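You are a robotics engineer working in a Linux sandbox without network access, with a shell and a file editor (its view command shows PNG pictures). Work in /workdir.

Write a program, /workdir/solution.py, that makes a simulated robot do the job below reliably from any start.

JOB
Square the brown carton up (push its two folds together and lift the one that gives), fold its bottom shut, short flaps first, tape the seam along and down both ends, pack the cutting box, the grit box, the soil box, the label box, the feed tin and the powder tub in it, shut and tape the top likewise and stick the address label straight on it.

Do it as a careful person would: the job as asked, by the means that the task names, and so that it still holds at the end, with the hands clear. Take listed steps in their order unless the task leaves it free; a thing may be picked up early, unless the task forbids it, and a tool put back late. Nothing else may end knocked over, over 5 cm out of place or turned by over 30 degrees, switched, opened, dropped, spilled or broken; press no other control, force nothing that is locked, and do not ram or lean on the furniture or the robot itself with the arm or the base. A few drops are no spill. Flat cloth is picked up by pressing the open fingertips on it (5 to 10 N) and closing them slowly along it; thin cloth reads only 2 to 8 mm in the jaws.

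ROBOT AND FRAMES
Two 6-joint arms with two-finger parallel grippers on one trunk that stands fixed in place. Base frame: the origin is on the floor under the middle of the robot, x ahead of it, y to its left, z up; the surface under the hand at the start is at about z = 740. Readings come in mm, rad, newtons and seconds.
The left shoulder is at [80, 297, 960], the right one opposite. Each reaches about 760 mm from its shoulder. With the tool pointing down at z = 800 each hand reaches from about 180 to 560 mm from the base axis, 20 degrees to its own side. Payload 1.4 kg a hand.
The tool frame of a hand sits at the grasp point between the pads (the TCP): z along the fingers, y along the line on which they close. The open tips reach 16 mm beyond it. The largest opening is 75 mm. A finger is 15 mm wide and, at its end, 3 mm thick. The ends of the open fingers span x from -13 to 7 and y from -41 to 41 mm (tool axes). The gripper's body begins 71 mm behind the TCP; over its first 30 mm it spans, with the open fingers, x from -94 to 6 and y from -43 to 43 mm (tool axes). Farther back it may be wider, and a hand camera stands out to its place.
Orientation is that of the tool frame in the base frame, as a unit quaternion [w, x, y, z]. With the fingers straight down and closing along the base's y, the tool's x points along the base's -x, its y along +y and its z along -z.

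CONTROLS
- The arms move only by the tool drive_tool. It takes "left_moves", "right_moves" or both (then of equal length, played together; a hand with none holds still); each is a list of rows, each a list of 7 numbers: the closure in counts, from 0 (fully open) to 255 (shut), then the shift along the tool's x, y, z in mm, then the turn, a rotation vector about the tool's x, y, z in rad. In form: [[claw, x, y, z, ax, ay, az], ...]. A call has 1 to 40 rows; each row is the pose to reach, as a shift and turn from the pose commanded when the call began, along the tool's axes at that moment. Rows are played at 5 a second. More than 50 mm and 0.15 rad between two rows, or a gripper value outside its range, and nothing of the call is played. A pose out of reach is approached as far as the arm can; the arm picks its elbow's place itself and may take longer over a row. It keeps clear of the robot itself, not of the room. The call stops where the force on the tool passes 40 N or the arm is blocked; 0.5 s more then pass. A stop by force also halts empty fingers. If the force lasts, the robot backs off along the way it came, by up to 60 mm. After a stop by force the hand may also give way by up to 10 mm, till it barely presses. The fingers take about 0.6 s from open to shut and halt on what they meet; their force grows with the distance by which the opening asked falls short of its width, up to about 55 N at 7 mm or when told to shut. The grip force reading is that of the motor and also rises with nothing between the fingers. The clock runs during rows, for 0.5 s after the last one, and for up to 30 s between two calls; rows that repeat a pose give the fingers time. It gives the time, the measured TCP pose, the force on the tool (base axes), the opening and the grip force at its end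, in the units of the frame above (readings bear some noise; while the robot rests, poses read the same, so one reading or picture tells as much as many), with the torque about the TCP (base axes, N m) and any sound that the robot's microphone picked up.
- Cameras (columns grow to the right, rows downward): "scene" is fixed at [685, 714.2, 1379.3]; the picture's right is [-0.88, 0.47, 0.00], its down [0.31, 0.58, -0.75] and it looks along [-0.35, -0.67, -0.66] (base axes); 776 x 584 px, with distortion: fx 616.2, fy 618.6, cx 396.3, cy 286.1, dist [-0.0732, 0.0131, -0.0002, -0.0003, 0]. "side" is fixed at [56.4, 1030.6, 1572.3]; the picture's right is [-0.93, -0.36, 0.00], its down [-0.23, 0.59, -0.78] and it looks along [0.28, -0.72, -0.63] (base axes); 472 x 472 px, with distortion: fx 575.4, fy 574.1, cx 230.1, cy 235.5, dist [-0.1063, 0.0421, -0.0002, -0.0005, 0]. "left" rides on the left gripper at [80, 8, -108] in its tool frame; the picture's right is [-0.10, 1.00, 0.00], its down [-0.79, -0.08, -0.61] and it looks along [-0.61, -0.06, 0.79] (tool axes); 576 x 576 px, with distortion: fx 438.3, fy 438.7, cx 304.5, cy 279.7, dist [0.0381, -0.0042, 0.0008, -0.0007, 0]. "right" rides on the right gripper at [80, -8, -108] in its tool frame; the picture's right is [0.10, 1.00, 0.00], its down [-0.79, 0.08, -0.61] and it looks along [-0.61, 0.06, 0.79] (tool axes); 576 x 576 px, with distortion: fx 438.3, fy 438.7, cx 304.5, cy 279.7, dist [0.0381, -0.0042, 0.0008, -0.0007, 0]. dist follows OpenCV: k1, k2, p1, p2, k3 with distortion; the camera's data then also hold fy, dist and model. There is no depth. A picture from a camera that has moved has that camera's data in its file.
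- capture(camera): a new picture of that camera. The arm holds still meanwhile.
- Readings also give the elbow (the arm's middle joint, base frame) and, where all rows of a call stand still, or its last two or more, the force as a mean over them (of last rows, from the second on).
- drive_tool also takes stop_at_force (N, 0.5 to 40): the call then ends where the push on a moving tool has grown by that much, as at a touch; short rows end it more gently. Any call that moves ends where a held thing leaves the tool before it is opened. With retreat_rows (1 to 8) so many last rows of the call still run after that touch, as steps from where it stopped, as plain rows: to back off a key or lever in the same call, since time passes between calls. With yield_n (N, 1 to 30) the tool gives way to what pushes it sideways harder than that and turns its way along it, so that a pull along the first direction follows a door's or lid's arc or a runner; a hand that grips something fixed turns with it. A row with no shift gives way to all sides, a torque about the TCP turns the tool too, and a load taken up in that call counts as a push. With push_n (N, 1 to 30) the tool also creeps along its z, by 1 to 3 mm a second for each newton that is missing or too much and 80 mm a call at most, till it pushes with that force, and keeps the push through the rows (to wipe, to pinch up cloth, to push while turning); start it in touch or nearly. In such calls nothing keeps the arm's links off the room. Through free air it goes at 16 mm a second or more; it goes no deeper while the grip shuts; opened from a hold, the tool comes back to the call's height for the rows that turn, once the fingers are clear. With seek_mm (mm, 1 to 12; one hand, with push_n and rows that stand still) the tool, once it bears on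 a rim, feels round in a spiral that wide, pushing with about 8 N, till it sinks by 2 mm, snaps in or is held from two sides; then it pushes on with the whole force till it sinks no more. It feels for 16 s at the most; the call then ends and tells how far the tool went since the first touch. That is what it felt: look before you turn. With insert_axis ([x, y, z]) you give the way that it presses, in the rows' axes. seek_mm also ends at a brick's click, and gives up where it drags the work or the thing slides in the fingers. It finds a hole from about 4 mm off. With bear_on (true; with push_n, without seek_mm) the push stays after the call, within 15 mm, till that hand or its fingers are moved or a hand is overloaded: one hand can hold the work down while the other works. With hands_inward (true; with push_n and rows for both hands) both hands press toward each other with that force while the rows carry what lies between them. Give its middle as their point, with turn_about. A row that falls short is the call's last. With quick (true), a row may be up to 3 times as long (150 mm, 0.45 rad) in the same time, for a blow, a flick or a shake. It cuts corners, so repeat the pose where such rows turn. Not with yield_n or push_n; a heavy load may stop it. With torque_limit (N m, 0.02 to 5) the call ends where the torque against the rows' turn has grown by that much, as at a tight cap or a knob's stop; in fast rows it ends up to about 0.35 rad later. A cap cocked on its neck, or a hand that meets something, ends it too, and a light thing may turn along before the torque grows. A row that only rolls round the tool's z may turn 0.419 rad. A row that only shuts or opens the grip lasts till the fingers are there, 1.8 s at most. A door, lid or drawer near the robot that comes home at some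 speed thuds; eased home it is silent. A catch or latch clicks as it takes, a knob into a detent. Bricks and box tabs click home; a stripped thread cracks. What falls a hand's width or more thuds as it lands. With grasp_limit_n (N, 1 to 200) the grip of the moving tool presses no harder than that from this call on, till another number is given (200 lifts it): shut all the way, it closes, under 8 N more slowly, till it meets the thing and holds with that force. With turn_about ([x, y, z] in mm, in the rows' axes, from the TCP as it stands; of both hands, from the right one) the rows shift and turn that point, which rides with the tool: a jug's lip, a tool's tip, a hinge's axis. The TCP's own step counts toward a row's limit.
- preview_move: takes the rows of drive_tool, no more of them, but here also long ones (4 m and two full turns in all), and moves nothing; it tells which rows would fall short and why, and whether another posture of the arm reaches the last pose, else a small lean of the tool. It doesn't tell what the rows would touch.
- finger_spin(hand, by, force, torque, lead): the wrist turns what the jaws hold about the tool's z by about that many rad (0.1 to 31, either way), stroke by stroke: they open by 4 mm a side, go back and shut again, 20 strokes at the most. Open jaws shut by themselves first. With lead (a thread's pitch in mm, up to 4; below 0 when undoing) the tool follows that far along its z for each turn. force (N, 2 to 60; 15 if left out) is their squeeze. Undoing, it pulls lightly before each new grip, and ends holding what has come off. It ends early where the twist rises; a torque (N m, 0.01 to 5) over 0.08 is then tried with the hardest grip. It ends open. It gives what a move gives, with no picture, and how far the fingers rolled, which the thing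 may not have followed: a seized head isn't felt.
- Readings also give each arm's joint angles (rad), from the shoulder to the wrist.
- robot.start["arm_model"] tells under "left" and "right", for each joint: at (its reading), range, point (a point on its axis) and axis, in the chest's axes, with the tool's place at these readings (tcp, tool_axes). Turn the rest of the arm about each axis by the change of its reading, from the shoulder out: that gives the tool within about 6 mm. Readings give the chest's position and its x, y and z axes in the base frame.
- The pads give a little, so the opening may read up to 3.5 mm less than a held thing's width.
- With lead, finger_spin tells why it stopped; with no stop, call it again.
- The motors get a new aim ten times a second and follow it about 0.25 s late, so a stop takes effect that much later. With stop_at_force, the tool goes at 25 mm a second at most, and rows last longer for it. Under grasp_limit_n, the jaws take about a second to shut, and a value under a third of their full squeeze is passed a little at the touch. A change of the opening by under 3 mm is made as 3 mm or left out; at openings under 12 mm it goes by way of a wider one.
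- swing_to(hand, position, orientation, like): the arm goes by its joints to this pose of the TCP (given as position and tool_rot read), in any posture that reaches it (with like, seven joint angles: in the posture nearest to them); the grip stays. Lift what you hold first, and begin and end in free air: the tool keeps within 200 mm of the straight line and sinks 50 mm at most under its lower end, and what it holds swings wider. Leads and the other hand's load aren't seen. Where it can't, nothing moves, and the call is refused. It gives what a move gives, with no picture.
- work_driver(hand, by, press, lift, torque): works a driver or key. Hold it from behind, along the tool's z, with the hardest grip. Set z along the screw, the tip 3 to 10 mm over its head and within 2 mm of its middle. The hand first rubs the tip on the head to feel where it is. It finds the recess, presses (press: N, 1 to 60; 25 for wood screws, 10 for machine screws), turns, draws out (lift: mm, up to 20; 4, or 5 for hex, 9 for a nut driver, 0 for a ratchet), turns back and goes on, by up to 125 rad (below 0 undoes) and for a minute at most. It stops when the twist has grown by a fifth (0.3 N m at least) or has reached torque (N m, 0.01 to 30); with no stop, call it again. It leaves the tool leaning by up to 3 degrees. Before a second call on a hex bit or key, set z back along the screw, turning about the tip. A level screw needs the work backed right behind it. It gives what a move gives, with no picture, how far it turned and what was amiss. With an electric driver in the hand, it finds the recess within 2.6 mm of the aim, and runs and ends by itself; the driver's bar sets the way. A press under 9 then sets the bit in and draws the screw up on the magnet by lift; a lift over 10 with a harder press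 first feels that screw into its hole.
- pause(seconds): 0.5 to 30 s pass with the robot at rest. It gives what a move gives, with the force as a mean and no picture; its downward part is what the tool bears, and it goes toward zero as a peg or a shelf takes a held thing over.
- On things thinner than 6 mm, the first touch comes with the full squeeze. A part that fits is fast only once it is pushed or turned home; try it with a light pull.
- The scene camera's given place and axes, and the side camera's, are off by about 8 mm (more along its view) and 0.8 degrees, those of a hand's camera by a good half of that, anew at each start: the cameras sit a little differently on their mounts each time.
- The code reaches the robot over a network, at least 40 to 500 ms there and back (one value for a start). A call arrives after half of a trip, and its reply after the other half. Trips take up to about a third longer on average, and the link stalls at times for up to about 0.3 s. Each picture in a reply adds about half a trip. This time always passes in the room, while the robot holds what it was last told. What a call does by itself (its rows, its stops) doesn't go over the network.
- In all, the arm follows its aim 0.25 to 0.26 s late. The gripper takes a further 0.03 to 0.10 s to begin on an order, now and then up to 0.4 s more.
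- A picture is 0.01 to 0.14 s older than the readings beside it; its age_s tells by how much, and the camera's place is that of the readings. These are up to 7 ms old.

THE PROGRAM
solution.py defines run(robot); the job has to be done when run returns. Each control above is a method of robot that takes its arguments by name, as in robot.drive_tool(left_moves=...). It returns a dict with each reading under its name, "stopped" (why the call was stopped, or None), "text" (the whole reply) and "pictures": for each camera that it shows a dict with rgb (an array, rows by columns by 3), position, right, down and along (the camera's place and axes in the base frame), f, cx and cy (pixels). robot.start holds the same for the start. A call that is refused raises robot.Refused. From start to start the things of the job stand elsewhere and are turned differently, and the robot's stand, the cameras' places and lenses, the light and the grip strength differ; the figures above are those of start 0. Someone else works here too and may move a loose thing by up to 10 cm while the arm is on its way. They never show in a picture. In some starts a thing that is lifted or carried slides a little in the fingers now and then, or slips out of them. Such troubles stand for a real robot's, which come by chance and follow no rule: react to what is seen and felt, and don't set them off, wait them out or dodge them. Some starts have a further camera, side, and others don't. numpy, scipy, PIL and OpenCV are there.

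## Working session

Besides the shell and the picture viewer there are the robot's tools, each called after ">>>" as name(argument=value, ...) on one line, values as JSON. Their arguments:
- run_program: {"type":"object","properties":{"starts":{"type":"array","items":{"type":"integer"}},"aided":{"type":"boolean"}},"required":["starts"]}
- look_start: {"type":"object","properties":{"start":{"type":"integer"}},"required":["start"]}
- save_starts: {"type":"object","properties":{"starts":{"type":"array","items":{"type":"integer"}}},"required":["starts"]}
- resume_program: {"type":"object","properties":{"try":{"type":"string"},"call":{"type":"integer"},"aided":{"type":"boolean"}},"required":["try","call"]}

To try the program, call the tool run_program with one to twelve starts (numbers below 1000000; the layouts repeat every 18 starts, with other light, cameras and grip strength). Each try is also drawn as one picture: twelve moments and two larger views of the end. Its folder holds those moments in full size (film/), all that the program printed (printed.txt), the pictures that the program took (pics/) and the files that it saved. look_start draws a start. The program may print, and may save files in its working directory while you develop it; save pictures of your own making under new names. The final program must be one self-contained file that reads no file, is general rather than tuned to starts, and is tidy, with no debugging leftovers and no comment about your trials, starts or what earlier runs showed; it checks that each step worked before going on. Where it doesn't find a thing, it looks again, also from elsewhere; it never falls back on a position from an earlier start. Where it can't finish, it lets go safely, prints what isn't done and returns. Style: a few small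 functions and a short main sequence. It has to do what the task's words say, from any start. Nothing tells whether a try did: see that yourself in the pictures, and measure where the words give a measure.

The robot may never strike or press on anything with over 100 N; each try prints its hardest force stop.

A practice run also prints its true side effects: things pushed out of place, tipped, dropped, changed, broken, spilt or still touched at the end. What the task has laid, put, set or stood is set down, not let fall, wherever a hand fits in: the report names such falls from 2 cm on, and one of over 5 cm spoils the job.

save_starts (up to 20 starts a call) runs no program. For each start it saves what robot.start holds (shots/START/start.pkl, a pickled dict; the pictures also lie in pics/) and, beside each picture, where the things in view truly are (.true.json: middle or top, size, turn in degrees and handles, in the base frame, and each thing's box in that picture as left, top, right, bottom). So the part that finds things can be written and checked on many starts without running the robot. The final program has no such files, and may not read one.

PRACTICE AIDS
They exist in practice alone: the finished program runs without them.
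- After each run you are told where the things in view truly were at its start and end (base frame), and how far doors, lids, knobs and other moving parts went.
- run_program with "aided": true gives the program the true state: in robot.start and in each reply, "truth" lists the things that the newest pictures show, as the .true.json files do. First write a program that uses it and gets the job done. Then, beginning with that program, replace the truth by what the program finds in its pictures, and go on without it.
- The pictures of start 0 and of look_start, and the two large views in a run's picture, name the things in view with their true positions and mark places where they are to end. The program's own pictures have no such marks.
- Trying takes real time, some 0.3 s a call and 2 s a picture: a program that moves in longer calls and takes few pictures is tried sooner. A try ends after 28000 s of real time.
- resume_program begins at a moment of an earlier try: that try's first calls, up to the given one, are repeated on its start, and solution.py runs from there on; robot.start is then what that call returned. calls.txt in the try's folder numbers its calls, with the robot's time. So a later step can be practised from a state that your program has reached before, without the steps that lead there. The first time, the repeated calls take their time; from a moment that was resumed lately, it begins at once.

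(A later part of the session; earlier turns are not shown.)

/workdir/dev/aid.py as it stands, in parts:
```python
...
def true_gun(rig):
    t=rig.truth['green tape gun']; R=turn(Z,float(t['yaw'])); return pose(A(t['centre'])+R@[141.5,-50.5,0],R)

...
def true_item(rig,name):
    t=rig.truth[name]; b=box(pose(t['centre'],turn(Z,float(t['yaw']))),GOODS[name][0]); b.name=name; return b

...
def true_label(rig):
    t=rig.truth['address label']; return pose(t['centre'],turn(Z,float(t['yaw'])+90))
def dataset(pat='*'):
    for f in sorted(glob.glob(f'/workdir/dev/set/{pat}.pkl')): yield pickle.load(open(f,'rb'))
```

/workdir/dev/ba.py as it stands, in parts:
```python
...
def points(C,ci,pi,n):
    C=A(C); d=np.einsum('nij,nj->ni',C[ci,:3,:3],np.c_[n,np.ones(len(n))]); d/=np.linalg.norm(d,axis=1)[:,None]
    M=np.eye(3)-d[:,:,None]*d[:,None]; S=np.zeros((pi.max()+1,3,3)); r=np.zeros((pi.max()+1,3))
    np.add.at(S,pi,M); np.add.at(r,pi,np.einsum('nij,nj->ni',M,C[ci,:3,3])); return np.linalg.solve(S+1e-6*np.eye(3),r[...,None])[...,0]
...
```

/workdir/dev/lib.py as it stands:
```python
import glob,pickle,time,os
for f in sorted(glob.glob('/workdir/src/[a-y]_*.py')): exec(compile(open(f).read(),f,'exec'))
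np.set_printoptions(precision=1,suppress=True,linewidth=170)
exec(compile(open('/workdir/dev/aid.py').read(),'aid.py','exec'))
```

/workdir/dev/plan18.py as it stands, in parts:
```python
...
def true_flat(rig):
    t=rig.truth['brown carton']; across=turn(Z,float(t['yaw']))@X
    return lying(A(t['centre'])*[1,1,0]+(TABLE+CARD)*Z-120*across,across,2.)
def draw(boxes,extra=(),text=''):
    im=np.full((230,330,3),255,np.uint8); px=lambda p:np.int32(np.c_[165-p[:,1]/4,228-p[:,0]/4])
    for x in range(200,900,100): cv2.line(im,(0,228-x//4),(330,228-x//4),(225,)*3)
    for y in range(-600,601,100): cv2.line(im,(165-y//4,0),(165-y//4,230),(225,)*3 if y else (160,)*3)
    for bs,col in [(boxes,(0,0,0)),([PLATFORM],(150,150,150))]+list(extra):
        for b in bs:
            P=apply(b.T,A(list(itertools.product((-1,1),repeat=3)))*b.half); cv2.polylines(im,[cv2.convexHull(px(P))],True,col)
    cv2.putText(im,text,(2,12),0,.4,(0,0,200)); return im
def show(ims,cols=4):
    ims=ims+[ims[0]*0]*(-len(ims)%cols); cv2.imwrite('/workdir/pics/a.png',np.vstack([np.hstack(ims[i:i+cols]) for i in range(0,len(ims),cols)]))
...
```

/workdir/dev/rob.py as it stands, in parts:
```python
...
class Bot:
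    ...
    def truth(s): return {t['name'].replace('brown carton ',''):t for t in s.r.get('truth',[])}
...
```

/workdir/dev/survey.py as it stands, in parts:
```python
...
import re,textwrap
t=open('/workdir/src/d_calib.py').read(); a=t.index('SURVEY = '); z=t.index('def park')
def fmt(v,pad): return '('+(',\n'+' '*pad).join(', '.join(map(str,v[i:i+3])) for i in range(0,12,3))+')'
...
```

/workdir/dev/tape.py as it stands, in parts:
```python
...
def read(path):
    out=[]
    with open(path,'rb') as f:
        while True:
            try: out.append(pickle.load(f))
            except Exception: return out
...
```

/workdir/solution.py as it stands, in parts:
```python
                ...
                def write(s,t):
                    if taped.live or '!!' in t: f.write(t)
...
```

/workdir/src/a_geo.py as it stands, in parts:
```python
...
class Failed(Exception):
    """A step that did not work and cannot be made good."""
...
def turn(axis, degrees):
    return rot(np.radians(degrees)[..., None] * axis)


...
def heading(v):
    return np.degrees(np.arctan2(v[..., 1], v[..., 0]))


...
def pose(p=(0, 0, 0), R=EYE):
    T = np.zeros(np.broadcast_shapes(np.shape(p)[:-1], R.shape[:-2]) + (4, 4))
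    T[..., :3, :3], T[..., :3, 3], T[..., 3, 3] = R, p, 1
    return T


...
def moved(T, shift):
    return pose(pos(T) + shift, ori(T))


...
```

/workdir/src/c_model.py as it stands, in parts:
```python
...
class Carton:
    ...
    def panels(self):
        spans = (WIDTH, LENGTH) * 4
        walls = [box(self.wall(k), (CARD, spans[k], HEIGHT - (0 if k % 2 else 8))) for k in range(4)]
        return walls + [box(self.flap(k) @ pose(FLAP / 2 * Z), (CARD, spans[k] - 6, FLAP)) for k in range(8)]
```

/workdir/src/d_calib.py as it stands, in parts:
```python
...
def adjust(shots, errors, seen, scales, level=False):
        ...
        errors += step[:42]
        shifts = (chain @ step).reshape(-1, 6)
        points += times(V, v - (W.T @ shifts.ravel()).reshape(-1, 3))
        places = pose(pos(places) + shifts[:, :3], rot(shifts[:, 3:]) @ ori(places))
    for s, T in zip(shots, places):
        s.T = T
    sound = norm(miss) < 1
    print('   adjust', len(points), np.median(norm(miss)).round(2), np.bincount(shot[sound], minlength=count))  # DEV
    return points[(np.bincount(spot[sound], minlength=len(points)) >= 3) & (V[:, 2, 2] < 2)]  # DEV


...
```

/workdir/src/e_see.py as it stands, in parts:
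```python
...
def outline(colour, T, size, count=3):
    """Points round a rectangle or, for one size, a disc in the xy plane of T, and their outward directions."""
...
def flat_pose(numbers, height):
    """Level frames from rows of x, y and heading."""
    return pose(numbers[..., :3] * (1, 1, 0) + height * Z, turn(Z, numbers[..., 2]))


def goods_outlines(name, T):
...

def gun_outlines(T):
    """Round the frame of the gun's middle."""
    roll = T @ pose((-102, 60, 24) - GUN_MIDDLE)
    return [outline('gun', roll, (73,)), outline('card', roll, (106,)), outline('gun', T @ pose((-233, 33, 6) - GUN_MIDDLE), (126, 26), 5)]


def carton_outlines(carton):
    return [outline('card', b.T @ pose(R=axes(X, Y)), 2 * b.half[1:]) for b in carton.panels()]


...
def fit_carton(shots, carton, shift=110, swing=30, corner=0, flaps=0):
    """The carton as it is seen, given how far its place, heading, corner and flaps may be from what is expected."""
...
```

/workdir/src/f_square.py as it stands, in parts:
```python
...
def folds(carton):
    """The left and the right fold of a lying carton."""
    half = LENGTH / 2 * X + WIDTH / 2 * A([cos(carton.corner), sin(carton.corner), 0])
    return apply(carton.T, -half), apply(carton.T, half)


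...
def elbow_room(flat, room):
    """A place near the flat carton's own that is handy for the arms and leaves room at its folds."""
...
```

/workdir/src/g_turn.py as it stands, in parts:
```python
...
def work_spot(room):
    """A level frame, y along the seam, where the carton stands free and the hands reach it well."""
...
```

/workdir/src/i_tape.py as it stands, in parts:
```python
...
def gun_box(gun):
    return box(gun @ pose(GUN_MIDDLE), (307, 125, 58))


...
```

```bash
cd /workdir/dev; free -m | head -2; cat /sys/fs/cgroup/memory.max 2>/dev/null; sed -i 's/^def dataset(pat=.\*.):/def dataset(pat="*",k=0,n=1):/; s/for f in sorted(glob.glob(f.\/workdir\/dev\/set\/{pat}.pkl.)): yield/for f in sorted(glob.glob(f"\/workdir\/dev\/set\/{pat}.pkl"))[k::n]: yield/' aid.py; sed -i 's/^for d in list(dataset()).*/for d in dataset("*",int(sys.argv[1]),int(sys.argv[2])):/' t12.py; export OMP_NUM_THREADS=1; time (python3 -u t12.py 0 2 & python3 -u t12.py 1 2; wait)
```

```text
               total        used        free      shared  buff/cache   available
Mem:            3984         240        3844          13          46        3744
 0 off [3. 8.] 0.8 0.996 |pow -0 0 q33 |lab 1 0 -0.4 q51 |fee -0 -0 q31 |soi 0 -1 -0.2 q44 |cut -0 1 0.3 q40 |gri 0 -0 0.1 q38 |gun -2 -5 2.6 q21 |adr -3 2 1.3 q53 |car 0 -0 -0.1 q17 16
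 0 off [-3.  2.] -0.0 0.994 |pow 0 0 q32 |lab 1 0 -0.1 q48 |fee -0 0 q32 |soi -0 -1 -0.1 q49 |cut -1 1 0.4 q45 |gri 1 -1 0.4 q46 |gun 1 -5 2.0 q27 |adr -1 -0 1.0 q44 |car 1 -0 0.1 q17 16
 1 off [-7.  2.] 0.0 0.997 |pow -0 -0 q36 |lab -0 -0 0.4 q51 |fee 0 0 q44 |soi -0 0 0.7 q45 |cut -0 -0 -0.3 q56 |gri 1 0 -0.5 q51 |gun -2 -2 -0.2 q22 |adr -4 3 0.2 q48 |car -0 0 -0.5 q15 16
 2 off [-0. -5.] -0.2 0.999 |pow 0 -0 q46 |lab 0 0 -0.4 q59 |fee 0 -0 q49 |soi -1 -1 -1.0 q48 |cut -0 1 -0.2 q48 |gri -0 -0 -0.2 q51 |gun -3 -4 3.1 q21 |adr -0 -0 -0.0 q80 |car 1 1 -0.1 q17 17
 3 off [-0.  4.] -0.0 0.998 |pow 0 -0 q43 |lab -0 -0 -0.4 q48 |fee 0 -0 q38 |soi -1 1 -0.9 q46 |cut 0 -0 0.2 q49 |gri 0 0 0.5 q48 |gun -0 -2 0.3 q27 |adr -1 -0 -0.1 q55 |car 1 0 -0.0 q15 16
 4 off [-10.   5.] 0.3 0.991 |pow 1 1 q37 |lab 0 1 -0.9 q47 |fee -2 -1 q21 |soi -1 -0 2.1 q31 |cut 0 0 -0.2 q50 |gri 1 0 -0.4 q48 |gun -2 12 1.3 q13 |adr -9 8 -1.3 q24 |car 0 -1 0.4 q17 16
 5 off [-15.  -1.] 0.1 0.997 |pow -0 0 q39 |lab -1 -0 -0.6 q47 |fee -0 0 q25 |soi -1 -0 -0.1 q40 |cut -0 1 0.4 q53 |gri 1 0 1.0 q40 |gun -1 -1 1.5 q20 |adr -5 6 0.6 q33 |car 2 0 0.4 q16 16
 6 off [-9.  0.] -0.1 0.998 |pow 0 -0 q42 |lab 0 0 -0.7 q57 |fee -0 -0 q41 |soi 0 1 -0.5 q55 |cut -0 -1 -0.2 q36 |gri -0 0 0.2 q39 |gun -4 -2 0.5 q28 |adr -1 -0 0.4 q75 |car 1 1 -0.1 q14 16
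 8 off [-14.   2.] 0.3 0.995 |pow -1 0 q36 |lab -0 0 0.0 q45 |fee 1 1 q40 |soi -0 -0 -0.0 q43 |cut 0 0 0.0 q50 |gri 1 0 -0.1 q49 |gun 3 -2 0.4 q18 |adr -3 0 0.8 q53 |car 0 1 0.0 q16 16
 7 off [2. 2.] 0.0 0.997 |pow -0 0 q46 |lab -0 -0 0.9 q45 |fee -1 -0 q33 |soi 1 0 0.8 q55 |cut -0 0 0.6 q53 |gri -0 0 0.1 q43 |gun -0 -0 0.7 q20 |adr -1 -0 1.4 q59 |car 2 1 0.2 q18 16
10 off [-6. -0.] -0.0 0.998 |pow -0 0 q29 |lab 0 -0 -0.4 q49 |fee -0 0 q36 |soi 0 -0 0.2 q46 |cut -0 1 -1.0 q53 |gri 1 -1 -0.7 q40 |gun 0 -5 -0.1 q21 |adr -1 -0 0.4 q46 |car 1 -0 -0.1 q19 16
 9 off [-5.  1.] 0.2 0.995 |pow -2 -2 q26 |lab -1 -1 -0.9 q43 |fee 0 -0 q35 |soi 0 1 0.2 q49 |cut 1 1 0.4 q57 |gri 1 2 -1.0 q49 |gun 0 -3 0.5 q22 |adr -0 2 0.1 q53 |car 1 0 0.1 q16 16
12 off [-7.  2.] -0.1 0.995 |pow -0 -0 q39 |lab 0 -0 -0.3 q53 |fee -1 1 q42 |soi -0 -0 0.6 q49 |cut -0 1 -0.7 q56 |gri 0 -0 0.2 q50 |gun -1 -3 1.5 q27 |adr -1 0 0.2 q61 |car 1 -0 0.2 q18 16
11 off [-8.  0.] 0.0 0.997 |pow -0 -0 q30 |lab -0 -0 0.1 q51 |fee -1 -1 q34 |soi 0 0 -0.9 q50 |cut -0 1 0.5 q53 |gri 0 0 0.4 q50 |gun -2 -3 1.7 q23 |adr 0 -0 0.4 q64 |car 1 0 -0.0 q14 17
14 off [-4. -2.] 0.0 0.998 |pow 1 1 q43 |lab 1 1 0.2 q56 |fee -1 -1 q29 |soi -1 -0 -0.4 q30 |cut 1 -0 -0.4 q52 |gri 0 0 -0.2 q46 |gun 1 -1 1.2 q20 |adr -4 3 -0.6 q40 |car -1 1 0.3 q17 15
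13 off [-7. -3.] -0.1 0.999 |pow -3 -2 q22 |lab 2 1 0.3 q52 |fee -1 1 q32 |soi -1 0 0.6 q29 |cut 1 1 0.2 q51 |gri 2 1 0.5 q42 |gun 3 -2 0.3 q26 |adr -2 -2 -0.1 q37 |car -0 1 0.0 q17 15
16 off [-12.   3.] -0.3 0.996 |pow -0 -1 q27 |lab 0 -0 0.6 q52 |fee 0 0 q38 |soi -1 1 0.4 q40 |cut 0 0 0.5 q50 |gri 1 -0 -0.0 q43 |gun -0 -2 1.5 q24 |adr -2 3 0.4 q45 |car 1 -1 0.3 q19 15
15 off [-13.  -3.] -0.2 0.999 |pow -1 0 q32 |lab 0 -0 0.6 q54 |fee -0 0 q44 |soi 0 -0 -0.0 q50 |cut -0 -0 1.7 q46 |gri 0 1 -0.6 q47 |gun 0 -0 2.7 q34 |adr 0 4 0.1 q54 |car -0 1 0.2 q19 15
17 off [-9. -0.] -0.5 0.999 |pow -0 0 q39 |lab 0 -0 0.4 q56 |fee -1 0 q41 |soi 1 -1 -0.7 q47 |cut 0 1 -0.2 q39 |gri 0 0 0.1 q54 |gun 1 -2 0.2 q25 |adr -2 1 0.4 q52 |car 1 1 0.1 q15 15
real	2m40.298s
user	5m0.006s
sys	0m0.998s
```

```bash
cd /workdir/dev; cat plan18.py | head -30; cat > t13.py <<'E'
from lib import *
import sys
R=[]
for d in dataset("*",int(sys.argv[1]),2):
    if d.layout in (4,): continue
    rig=Record(truth=d.truth); f=[];t=[]
    for n in ('label box','soil box','cutting box'):
        it=true_item(rig,n); x,q=fit(d.shots,lambda p:goods_outlines(n,flat_pose(p,it.T[2,3])),(*it.T[:2,3],heading(it.T[:3,0])),(20,20,3),(1,1,1.5),(7,4,2,1.6)); f.append(x[:2]); t.append(it.T[:2,3])
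    c0=true_flat(rig); c,q=fit_carton(d.shots,c0,20,3)
    for a,b in zip(folds(c),folds(c0)): f.append(a[:2]); t.append(b[:2])
    M=cv2.estimateAffinePartial2D(A(t),A(f),method=cv2.LMEDS)[0]; a=np.degrees(np.arctan2(M[1,0],M[0,0]))
    G=true_gun(rig); G=pose((*(M@(*G[:2,3],1)),G[2,3]),turn(Z,a)@ori(G))
    x1,q1=fit(d.shots,lambda p:[outline('gun',G@pose(p),(73,))],(-102,60,24),(8,8,6),(1,1,1),(4,2,1.6))
    x2,q2=fit(d.shots,lambda p:[outline('gun',G@pose(p),(126,26),5)],(-233,33,6),(8,8,0),(1,1,1),(4,2,1.6))
    p=d.points; b=p[(p[:,2]>790)&(p[:,0]>480)&(p[:,1]>d.truth['address label']['centre'][1]+70)]; u=b[:,0]-(b[:,2]-873)*np.tan(np.radians(28))
    print(d.layout,x1,round(q1,2),x2,round(q2,2),'board',len(b),np.percentile(u,(10,50,90)),np.percentile(b[:,1],(0,3,97,100)) if len(b) else 0,d.truth.get('leaflet',{}).get('centre'),d.truth.get('leaflet',{}).get('yaw')) if len(b) else print(d.layout,'no board pts')
E
export OMP_NUM_THREADS=1; (python3 -u t13.py 0 & python3 -u t13.py 1; wait)
```

```text
from lib import *
def layout(i):
    rig=Record(truth=truth_of(i)); return rig,true_boxes(rig)
def true_flat(rig):
    t=rig.truth['brown carton']; across=turn(Z,float(t['yaw']))@X
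    return lying(A(t['centre'])*[1,1,0]+(TABLE+CARD)*Z-120*across,across,2.)
def draw(boxes,extra=(),text=''):
    im=np.full((230,330,3),255,np.uint8); px=lambda p:np.int32(np.c_[165-p[:,1]/4,228-p[:,0]/4])
    for x in range(200,900,100): cv2.line(im,(0,228-x//4),(330,228-x//4),(225,)*3)
    for y in range(-600,601,100): cv2.line(im,(165-y//4,0),(165-y//4,230),(225,)*3 if y else (160,)*3)
    for bs,col in [(boxes,(0,0,0)),([PLATFORM],(150,150,150))]+list(extra):
        for b in bs:
            P=apply(b.T,A(list(itertools.product((-1,1),repeat=3)))*b.half); cv2.polylines(im,[cv2.convexHull(px(P))],True,col)
    cv2.putText(im,text,(2,12),0,.4,(0,0,200)); return im
def show(ims,cols=4):
    ims=ims+[ims[0]*0]*(-len(ims)%cols); cv2.imwrite('/workdir/pics/a.png',np.vstack([np.hstack(ims[i:i+cols]) for i in range(0,len(ims),cols)]))
if __name__=='__main__':
    ims=[]
    for i in range(18):
        rig,room=layout(i)
        f=true_flat(rig); ims.append(draw(room,[([box(f.T,(410,10,273))],(0,90,200))],f'{i} {pos(f.T)[:2].round()}'))
    show(ims)
0 [-105.9   57.4   21.2] 0.29 [-229.5   36.3    6. ] 0.18 board 133 [687.2 694.  698.6] [-63.9  -9.6 320.4 331.5] [712.0, 126.0, 873.0] -89.0
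0 [-103.4   57.3   20.3] 0.42 [-227.1   36.6    6. ] 0.17 board 142 [687.5 692.3 698. ] [-32.5 -22.5 296.6 320.8] [712.0, 126.0, 873.0] -89.0
2 [-107.5   57.4   22.3] 0.31 [-234.3   41.2    6. ] 0.24 board 154 [639.7 641.6 645.6] [-185.6 -139.3  211.3  219.4] [664.0, 20.0, 873.0] -90.0
1 [-106.    60.    22.9] 0.33 [-227.5   32.4    6. ] 0.23 board 80 [681.4 682.9 686. ] [-57.6 -32.1 312.8 319.3] [714.0, 120.0, 873.0] -90.0
6 [-107.2   59.5   23.2] 0.39 [-231.9   31.7    6. ] 0.23 board 108 [631.  632.3 635.7] [-36.1 -21.2 302.2 316.2] [664.0, 120.0, 873.0] -90.0
3 [-104.7   58.7   25.1] 0.38 [-228.4   30.9    6. ] 0.23 board 121 [690.2 697.9 701.6] [-98.7 -80.1 294.7 304.6] [718.0, 98.0, 873.0] -88.0
8 [-103.3   52.2   21. ] 0.32 [-229.2   26.6    6. ] 0.2 board 48 [772.9 776.6 784.9] [ 31.6  51.8 315.  327. ] None None
5 [-104.7   57.7   19.9] 0.36 [-226.9   29.2    6. ] 0.2 board 93 [724.6 726.7 729.6] [-101.   -96.7  246.7  264.2] [762.0, 98.0, 873.0] -90.0
10 [-107.9   59.7   26.3] 0.26 [-229.2   51.     6. ] 0.21 board 93 [732.2 737.  751.1] [-247.1 -227.5  130.   131. ] [770.0, -63.0, 873.0] -87.0
7 [-108.5   60.2   25.2] 0.37 [-232.3   37.5    6. ] 0.2 board 142 [690.2 700.2 707.6] [-139.1 -118.6  254.4  259.4] [717.0, 55.0, 873.0] -94.0
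12 [-105.4   59.5   23.3] 0.39 [-228.9   30.3    6. ] 0.21 board 83 [731.9 733.6 736.9] [-109.1  -85.7  260.5  267.4] [764.0, 70.0, 873.0] -90.0
9 [-103.    51.3   22. ] 0.33 [-229.6   23.6    6. ] 0.21 board 56 [795.3 797.4 800.6] [-80.7 -79.5 244.8 246.1] None None
14 [-97.6  55.3  19.1] 0.37 [-224.2   41.8    6. ] 0.21 board 91 [742.9 744.9 748.9] [-150.8 -130.1  226.6  234.5] [769.0, 32.0, 873.0] -90.0
11 [-104.4   58.1   20.5] 0.32 [-229.5   32.1    6. ] 0.2 board 116 [633.5 635.2 638.3] [-130.  -107.6  262.8  275.3] [664.0, 70.0, 873.0] -90.0
16 [-103.9   58.6   21.5] 0.44 [-228.1   41.8    6. ] 0.21 board 57 [729.1 731.1 733.5] [-84.1 -73.1 262.7 265.9] [764.0, 70.0, 873.0] -90.0
13 [-102.4   54.2   19. ] 0.34 [-229.7   28.6    6. ] 0.29 board 44 [837.7 839.2 840.9] [-212.9 -204.5  164.8  165.1] None None
15 [-103.6   57.2   18.5] 0.46 [-230.    45.3    6. ] 0.22 board 125 [629.5 631.2 633.9] [-163.8 -141.2  213.6  221.7] [664.0, 20.0, 873.0] -90.0
17 [-103.5   57.8   25.6] 0.35 [-228.1   30.7    6. ] 0.23 board 94 [659.2 660.5 664.7] [ -8.7   4.4 299.9 356.4] [690.0, 173.0, 873.0] -90.0
```

```bash
cd /workdir; python3 - <<'E'
p='src/e_see.py'; s=open(p).read()
a=s.index('def gun_outlines'); b=s.index('def carton_outlines')
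s=s[:a]+'''def gun_outlines(T):
    """Round the frame of the gun's middle."""
    roll, handle = (T @ pose(point - GUN_MIDDLE) for point in ((-104, 58, 22), (-230, 33, 0)))
    return [outline('gun', roll, (73,)), outline('card', roll, (106,))] + [outline('gun', moved(handle, up * Z), (126, 22), 5) for up in (-13, 13)]


'''+s[b:]
s+='''

def find_board(points):
    """The sloping board, from the features that lie above the other things."""
    high = points[(points[:, 2] > TABLE + 50) & (points[:, 0] > 450)]
    back = high[:, 0] - (high[:, 2] - 873) * np.tan(np.radians(28))
    on = np.abs(back - np.median(back)) < 20
    if on.sum() < 10:
        raise Failed('the board is not seen')
    slope, at = np.polyfit(high[on, 1], back[on], 1)
    low, top = high[on, 1].min(), high[on, 1].max()
    face = pose((at + slope * (low + top) / 2, (low + top) / 2, 873), turn(Z, -np.degrees(slope)) @ turn(Y, 28.))
    return box(face @ pose(30 * X), (60, max(430, 840 - (top - low)), 304))
'''
open(p,'w').write(s)
p='src/d_calib.py'; s=open(p).read()
s=s.replace("(V[:, 2, 2] < 2)]  # DEV","(V[:, 2, 2] < 2)]")
open(p,'w').write(s)
E
cd dev; cat > t13.py <<'E'
from lib import *
from plan18 import draw,show
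ims=[]
for d in dataset("*"):
    if ims and d.layout==0: continue
    rig=Record(truth=d.truth); goods=[true_item(rig,n) for n in GOODS]; L=true_label(rig)
    fixed=[find_board(d.points),box(L@pose((14,0,-37.5)),(142,120,75)),gun_box(true_gun(rig))]
    f=true_flat(rig); spot=work_spot(fixed); goal=elbow_room(f,fixed)
    near=min(min(b.T[0,3]-np.abs(b.T[0,:3])@b.half for b in goods+fixed[2:]),min(b.T[0,3]-np.abs(b.T[0,:3])@b.half for b in f.panels())+60); left=max(b.T[1,3]+np.abs(b.T[1,:3])@b.half for b in goods)
    ims.append(draw(goods+fixed,[([box(f.T,(410,10,273))],(0,150,255)),([box(goal.T,(410,10,273))],(0,160,0)),([box(spot@pose(-35*X),(310,270,1)),box(spot,(177,247,1))],(255,0,0)),([box(pose((near+400,left-600,0)),(800,1200,1))],(200,0,200))],f'{d.layout} {pos(goal.T)[:2].round()} {pos(spot)[:2]} {heading(spot[:3,1]):.0f}'))
show(ims,6)
E
python3 t13.py
```

```text
(no output)
```

View /workdir/pics/a.png

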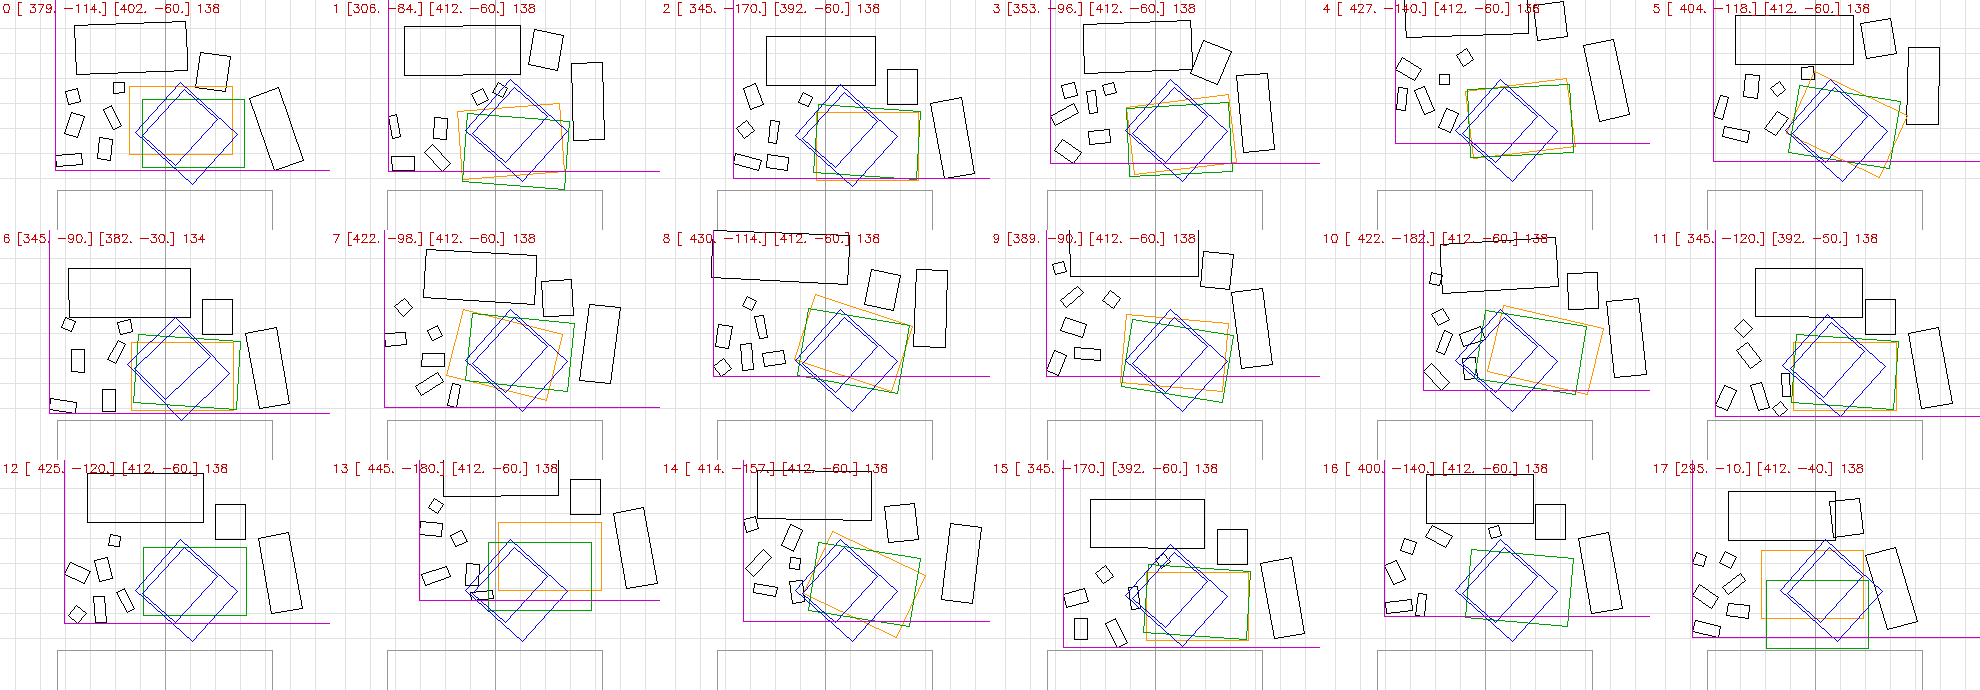

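```bash
cd /workdir; wc -l src/*.py dev/lib.py dev/aid.py; cat src/a_geo.py
```

```text
  213 src/a_geo.py
  278 src/b_arm.py
   37 src/c_model.py
  199 src/d_calib.py
  129 src/e_see.py
  195 src/f_square.py
  119 src/g_turn.py
  125 src/h_shut.py
  100 src/i_tape.py
  134 src/j_pack.py
   47 src/k_label.py
    4 dev/lib.py
  116 dev/aid.py
 1696 total
"""Makes up a flat carton, packs it, tapes it and labels it. Lengths are mm, forces N, frames 4x4 matrices."""
import heapq
import itertools
import re
from types import SimpleNamespace as Record

import cv2
import numpy as np
from scipy import ndimage, optimize, sparse
from scipy.spatial.transform import Rotation

A = np.array
X, Y, Z = EYE = np.eye(3)
TABLE = 740.


class Failed(Exception):
    """A step that did not work and cannot be made good."""


# ---------------------------------------------------------------- geometry

def norm(v):
    return np.linalg.norm(v, axis=-1)


def unit(v):
    return np.asarray(v, float) / (norm(v)[..., None] + 1e-12)


def sin(degrees):
    return np.sin(np.radians(degrees))


def cos(degrees):
    return np.cos(np.radians(degrees))


def skew(v):
    return np.cross(EYE, np.asarray(v, float)[..., None, :])


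def rot(vector):
    angle, K = norm(vector)[..., None, None], skew(unit(vector))
    return EYE + np.sin(angle) * K + (1 - np.cos(angle)) * K @ K


def rotvec(R):
    return Rotation.from_matrix(R.reshape(-1, 3, 3)).as_rotvec().reshape(R.shape[:-1])


def turn(axis, degrees):
    return rot(np.radians(degrees)[..., None] * axis)


def angle(a, b):
    """Degrees between two directions."""
    return np.degrees(np.arccos(np.clip((unit(a) * unit(b)).sum(-1), -1, 1)))


def apart(R, S):
    """Degrees between two orientations."""
    return np.degrees(np.arccos(np.clip(((R * S).sum((-1, -2)) - 1) / 2, -1, 1)))


def heading(v):
    return np.degrees(np.arctan2(v[..., 1], v[..., 0]))


def axes(z, x):
    """The orientation with this z axis whose x axis is nearest to x."""
    y = unit(np.cross(z, x))
    return np.stack(np.broadcast_arrays(np.cross(y, unit(z)), y, unit(z)), -1)


def pose(p=(0, 0, 0), R=EYE):
    T = np.zeros(np.broadcast_shapes(np.shape(p)[:-1], R.shape[:-2]) + (4, 4))
    T[..., :3, :3], T[..., :3, 3], T[..., 3, 3] = R, p, 1
    return T


def pos(T):
    return T[..., :3, 3]


def ori(T):
    return T[..., :3, :3]


inv = np.linalg.inv


def times(R, v):
    return (R @ np.asarray(v, float)[..., None])[..., 0]


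def apply(T, points):
    return times(ori(T), points) + pos(T)


def moved(T, shift):
    return pose(pos(T) + shift, ori(T))


def placed(point, R, offset):
    """The pose with orientation R whose own point `offset` lies at `point`."""
    return pose(point - times(R, offset), R)


def between(T, U, part, offset=(0, 0, 0)):
    """Poses on the way from T to U on which their point `offset` goes straight."""
    part = np.asarray(part, float)[..., None]
    R = ori(T) @ rot(part * rotvec(ori(T).swapaxes(-1, -2) @ ori(U)))
    return placed((1 - part) * apply(T, offset) + part * apply(U, offset), R, offset)


def box(T, size):
    return Record(T=T, half=A(size, float) / 2)


# ---------------------------------------------------------------- the arms' build

HANDS = ('left', 'right')
SIDE = {'left': 1, 'right': -1}
DOWN = axes(-Z, -X)
FORWARD = axes(X, -Z)
TIP = A([-1., 0, 16])
FINGER = ((14.5, -8, 3), (0, -17, 6), (-20, -30, 9), (-35, -48, 15), (-52, -75, 24))    # z, least x, thickness
JOINTS = ((Z, (60, 0, 960)), (Y, (20, 0, 0)), (Y, (0, 0, 264)), (Y, (245, 0, 60)), (Z, (74, 0, 0)), (X, (0, 0, 0)))
LOW = A([-2.5, -1.536, .3, -1.536, -1.536, -2.059])
HIGH = A([2.5, 2.059, 3.054, 1.536, 1.536, 2.059])
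STIFFNESS = A([80, 80, 80, 10, 10, 10.])                  # of the motors, N m / rad
FLEX = np.radians([.05, .05, .03, .35, 1.4, .6])          # behind the motors, rad / N m
GIVE = FLEX / 2                                           # the same under a load on the tool
FRICTION = np.radians([.27, .57, .55, .45, .48, .39])     # how far a joint trails its command
MASSES = ((1, (0, 0, 132), 1.4), (2, (122, 0, 55), 1.), (3, (40, 0, 20), .45), (4, (0, 0, 0), .4), (5, (70, 0, 0), .7))


def links(hand, q):
    """The frames of the six links and of the tool."""
    T, frames = pose(300 * SIDE[hand] * Y), []
    for (axis, offset), a in zip(JOINTS, np.moveaxis(q - [0, 0, np.pi / 2, 0, 0, 0], -1, 0)):
        T = T @ pose(offset, rot(a[..., None] * axis))
        frames.append(T)
    return frames + [T @ pose((166.3, 0, -44), FORWARD)]


def joints(hand, T):
    """The joint angles for a tool pose, and their least margin to a limit (below 0: out of reach)."""
    x, y, z = np.moveaxis(apply(T, (-44, 0, -166.3)) - (60, 300 * SIDE[hand], 960), -1, 0)
    swivel = np.arctan2(y, x)
    R = rot(-swivel[..., None] * Z) @ ori(T) @ FORWARD.T
    pitch = np.arctan2(-R[..., 2, 0], R[..., 0, 0])
    out, up, fore = np.hypot(x, y) - 20 - 74 * np.cos(pitch), z + 74 * np.sin(pitch), np.hypot(245, 60)
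    bend = np.arccos(np.clip((out ** 2 + up ** 2 - 264 ** 2 - fore ** 2) / (2 * 264 * fore), -1, 1))
    shoulder = np.arctan2(out, up) - np.arctan2(fore * np.sin(bend), 264 + fore * np.cos(bend))
    elbow = bend + np.arctan2(60, 245)
    q = np.stack([swivel, shoulder, elbow, (pitch - shoulder - elbow + 1.5 * np.pi) % (2 * np.pi) - np.pi,
                  np.arcsin(np.clip(R[..., 1, 0], -1, 1)), np.arctan2(-R[..., 1, 2], R[..., 1, 1])], -1)
    return q, np.minimum(np.minimum(q - LOW, HIGH - q).min(-1), (264 + fore - np.hypot(out, up)) / 100)


def torques(frames, point, force):
    """The joint torques (N m) of a force that acts at a point."""
    return np.stack([(times(ori(T), axis) * np.cross(point - pos(T), force)).sum(-1) / 1000
                     for T, (axis, _) in zip(frames, JOINTS)], -1)


def sag(frames):
    """How far the joints bend under the arm's own weight."""
    return FLEX * sum(torques(frames, apply(frames[k], centre), -9.81 * mass * Z) * (np.arange(6) <= k)
                      for k, centre, mass in MASSES)


def hull(hand, width):
    """Balls that outline an arm, as rows of link, x, y, z and radius."""
    balls = [(1, 0, 0, z, 42) for z in (130, 200, 264)] + [(2, x, 0, 60, 38) for x in (60, 120, 180, 245)]
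    balls += [(3, 40, 0, 45, 35), (3, 74, 0, 58, 38), (4, 0, 0, 0, 34), (4, 45, 0, 0, 34),
              (6, 80, 8 * SIDE[hand], -108, 21), (6, 52, 0, -115, 9), (6, 36, 0, -117, 9), (6, 20, 0, -120, 9)]
    balls += [(6, x, y, -80, 10) for x in (-84, -58, -30, -4) for y in (-33, 0, 33)]
    balls += [(6, x, side * (width / 2 + 22), -66, 9) for x in (-85, -58, -30, -3) for side in (-1, 1)]
    for z, back, thick in FINGER:
        balls += [(6, x, side * (width + thick) / 2, z, thick / 2) for side in (-1, 1)
                  for x in np.linspace(back + thick / 2, 6 - thick / 2, 2 if z > -10 else 3)]
    return A(balls, float)


def ball_centres(hand, q, balls):
    frames = np.stack(links(hand, q), -3)
    return apply(frames[..., balls[:, 0].astype(int), :, :], balls[:, 1:4])


def clearance(points, boxes, table=True):
    """Each point's distance from the table top and the nearest box (below 0: inside)."""
    flat = points.reshape(-1, 3).astype(np.float32)
    least = flat[:, 2] - np.float32(TABLE if table else 0)
    for b in boxes:
        d = np.abs(ori(b.T).T.astype(np.float32) @ (flat - pos(b.T).astype(np.float32)).T) - b.half[:, None].astype(np.float32)
        least = np.minimum(least, np.sqrt((np.maximum(d, 0) ** 2).sum(0)) + np.minimum(d.max(0), 0))
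    return least.reshape(points.shape[:-1])


def spread_orientations():
    k = np.arange(260)
    z = times(turn(Z, 137.508 * k), np.stack([np.sqrt(1 - (k / 130 - .996) ** 2), 0 * k, k / 130 - .996], -1))
    z = z[(z[:, 2] < .2) & (z[:, 0] > -.45)]
    return (axes(z, X + Z + .01 * Y)[:, None] @ turn(Z, np.arange(0, 360, 18))).reshape(-1, 3, 3)


ORIENTATIONS = spread_orientations()
PLATFORM = box(pose((0, 0, 890)), (300, 860, 60))

COLUMNS = [box(pose((60, y, 950)), (90, 90, 70)) for y in (-300, 300)]
```

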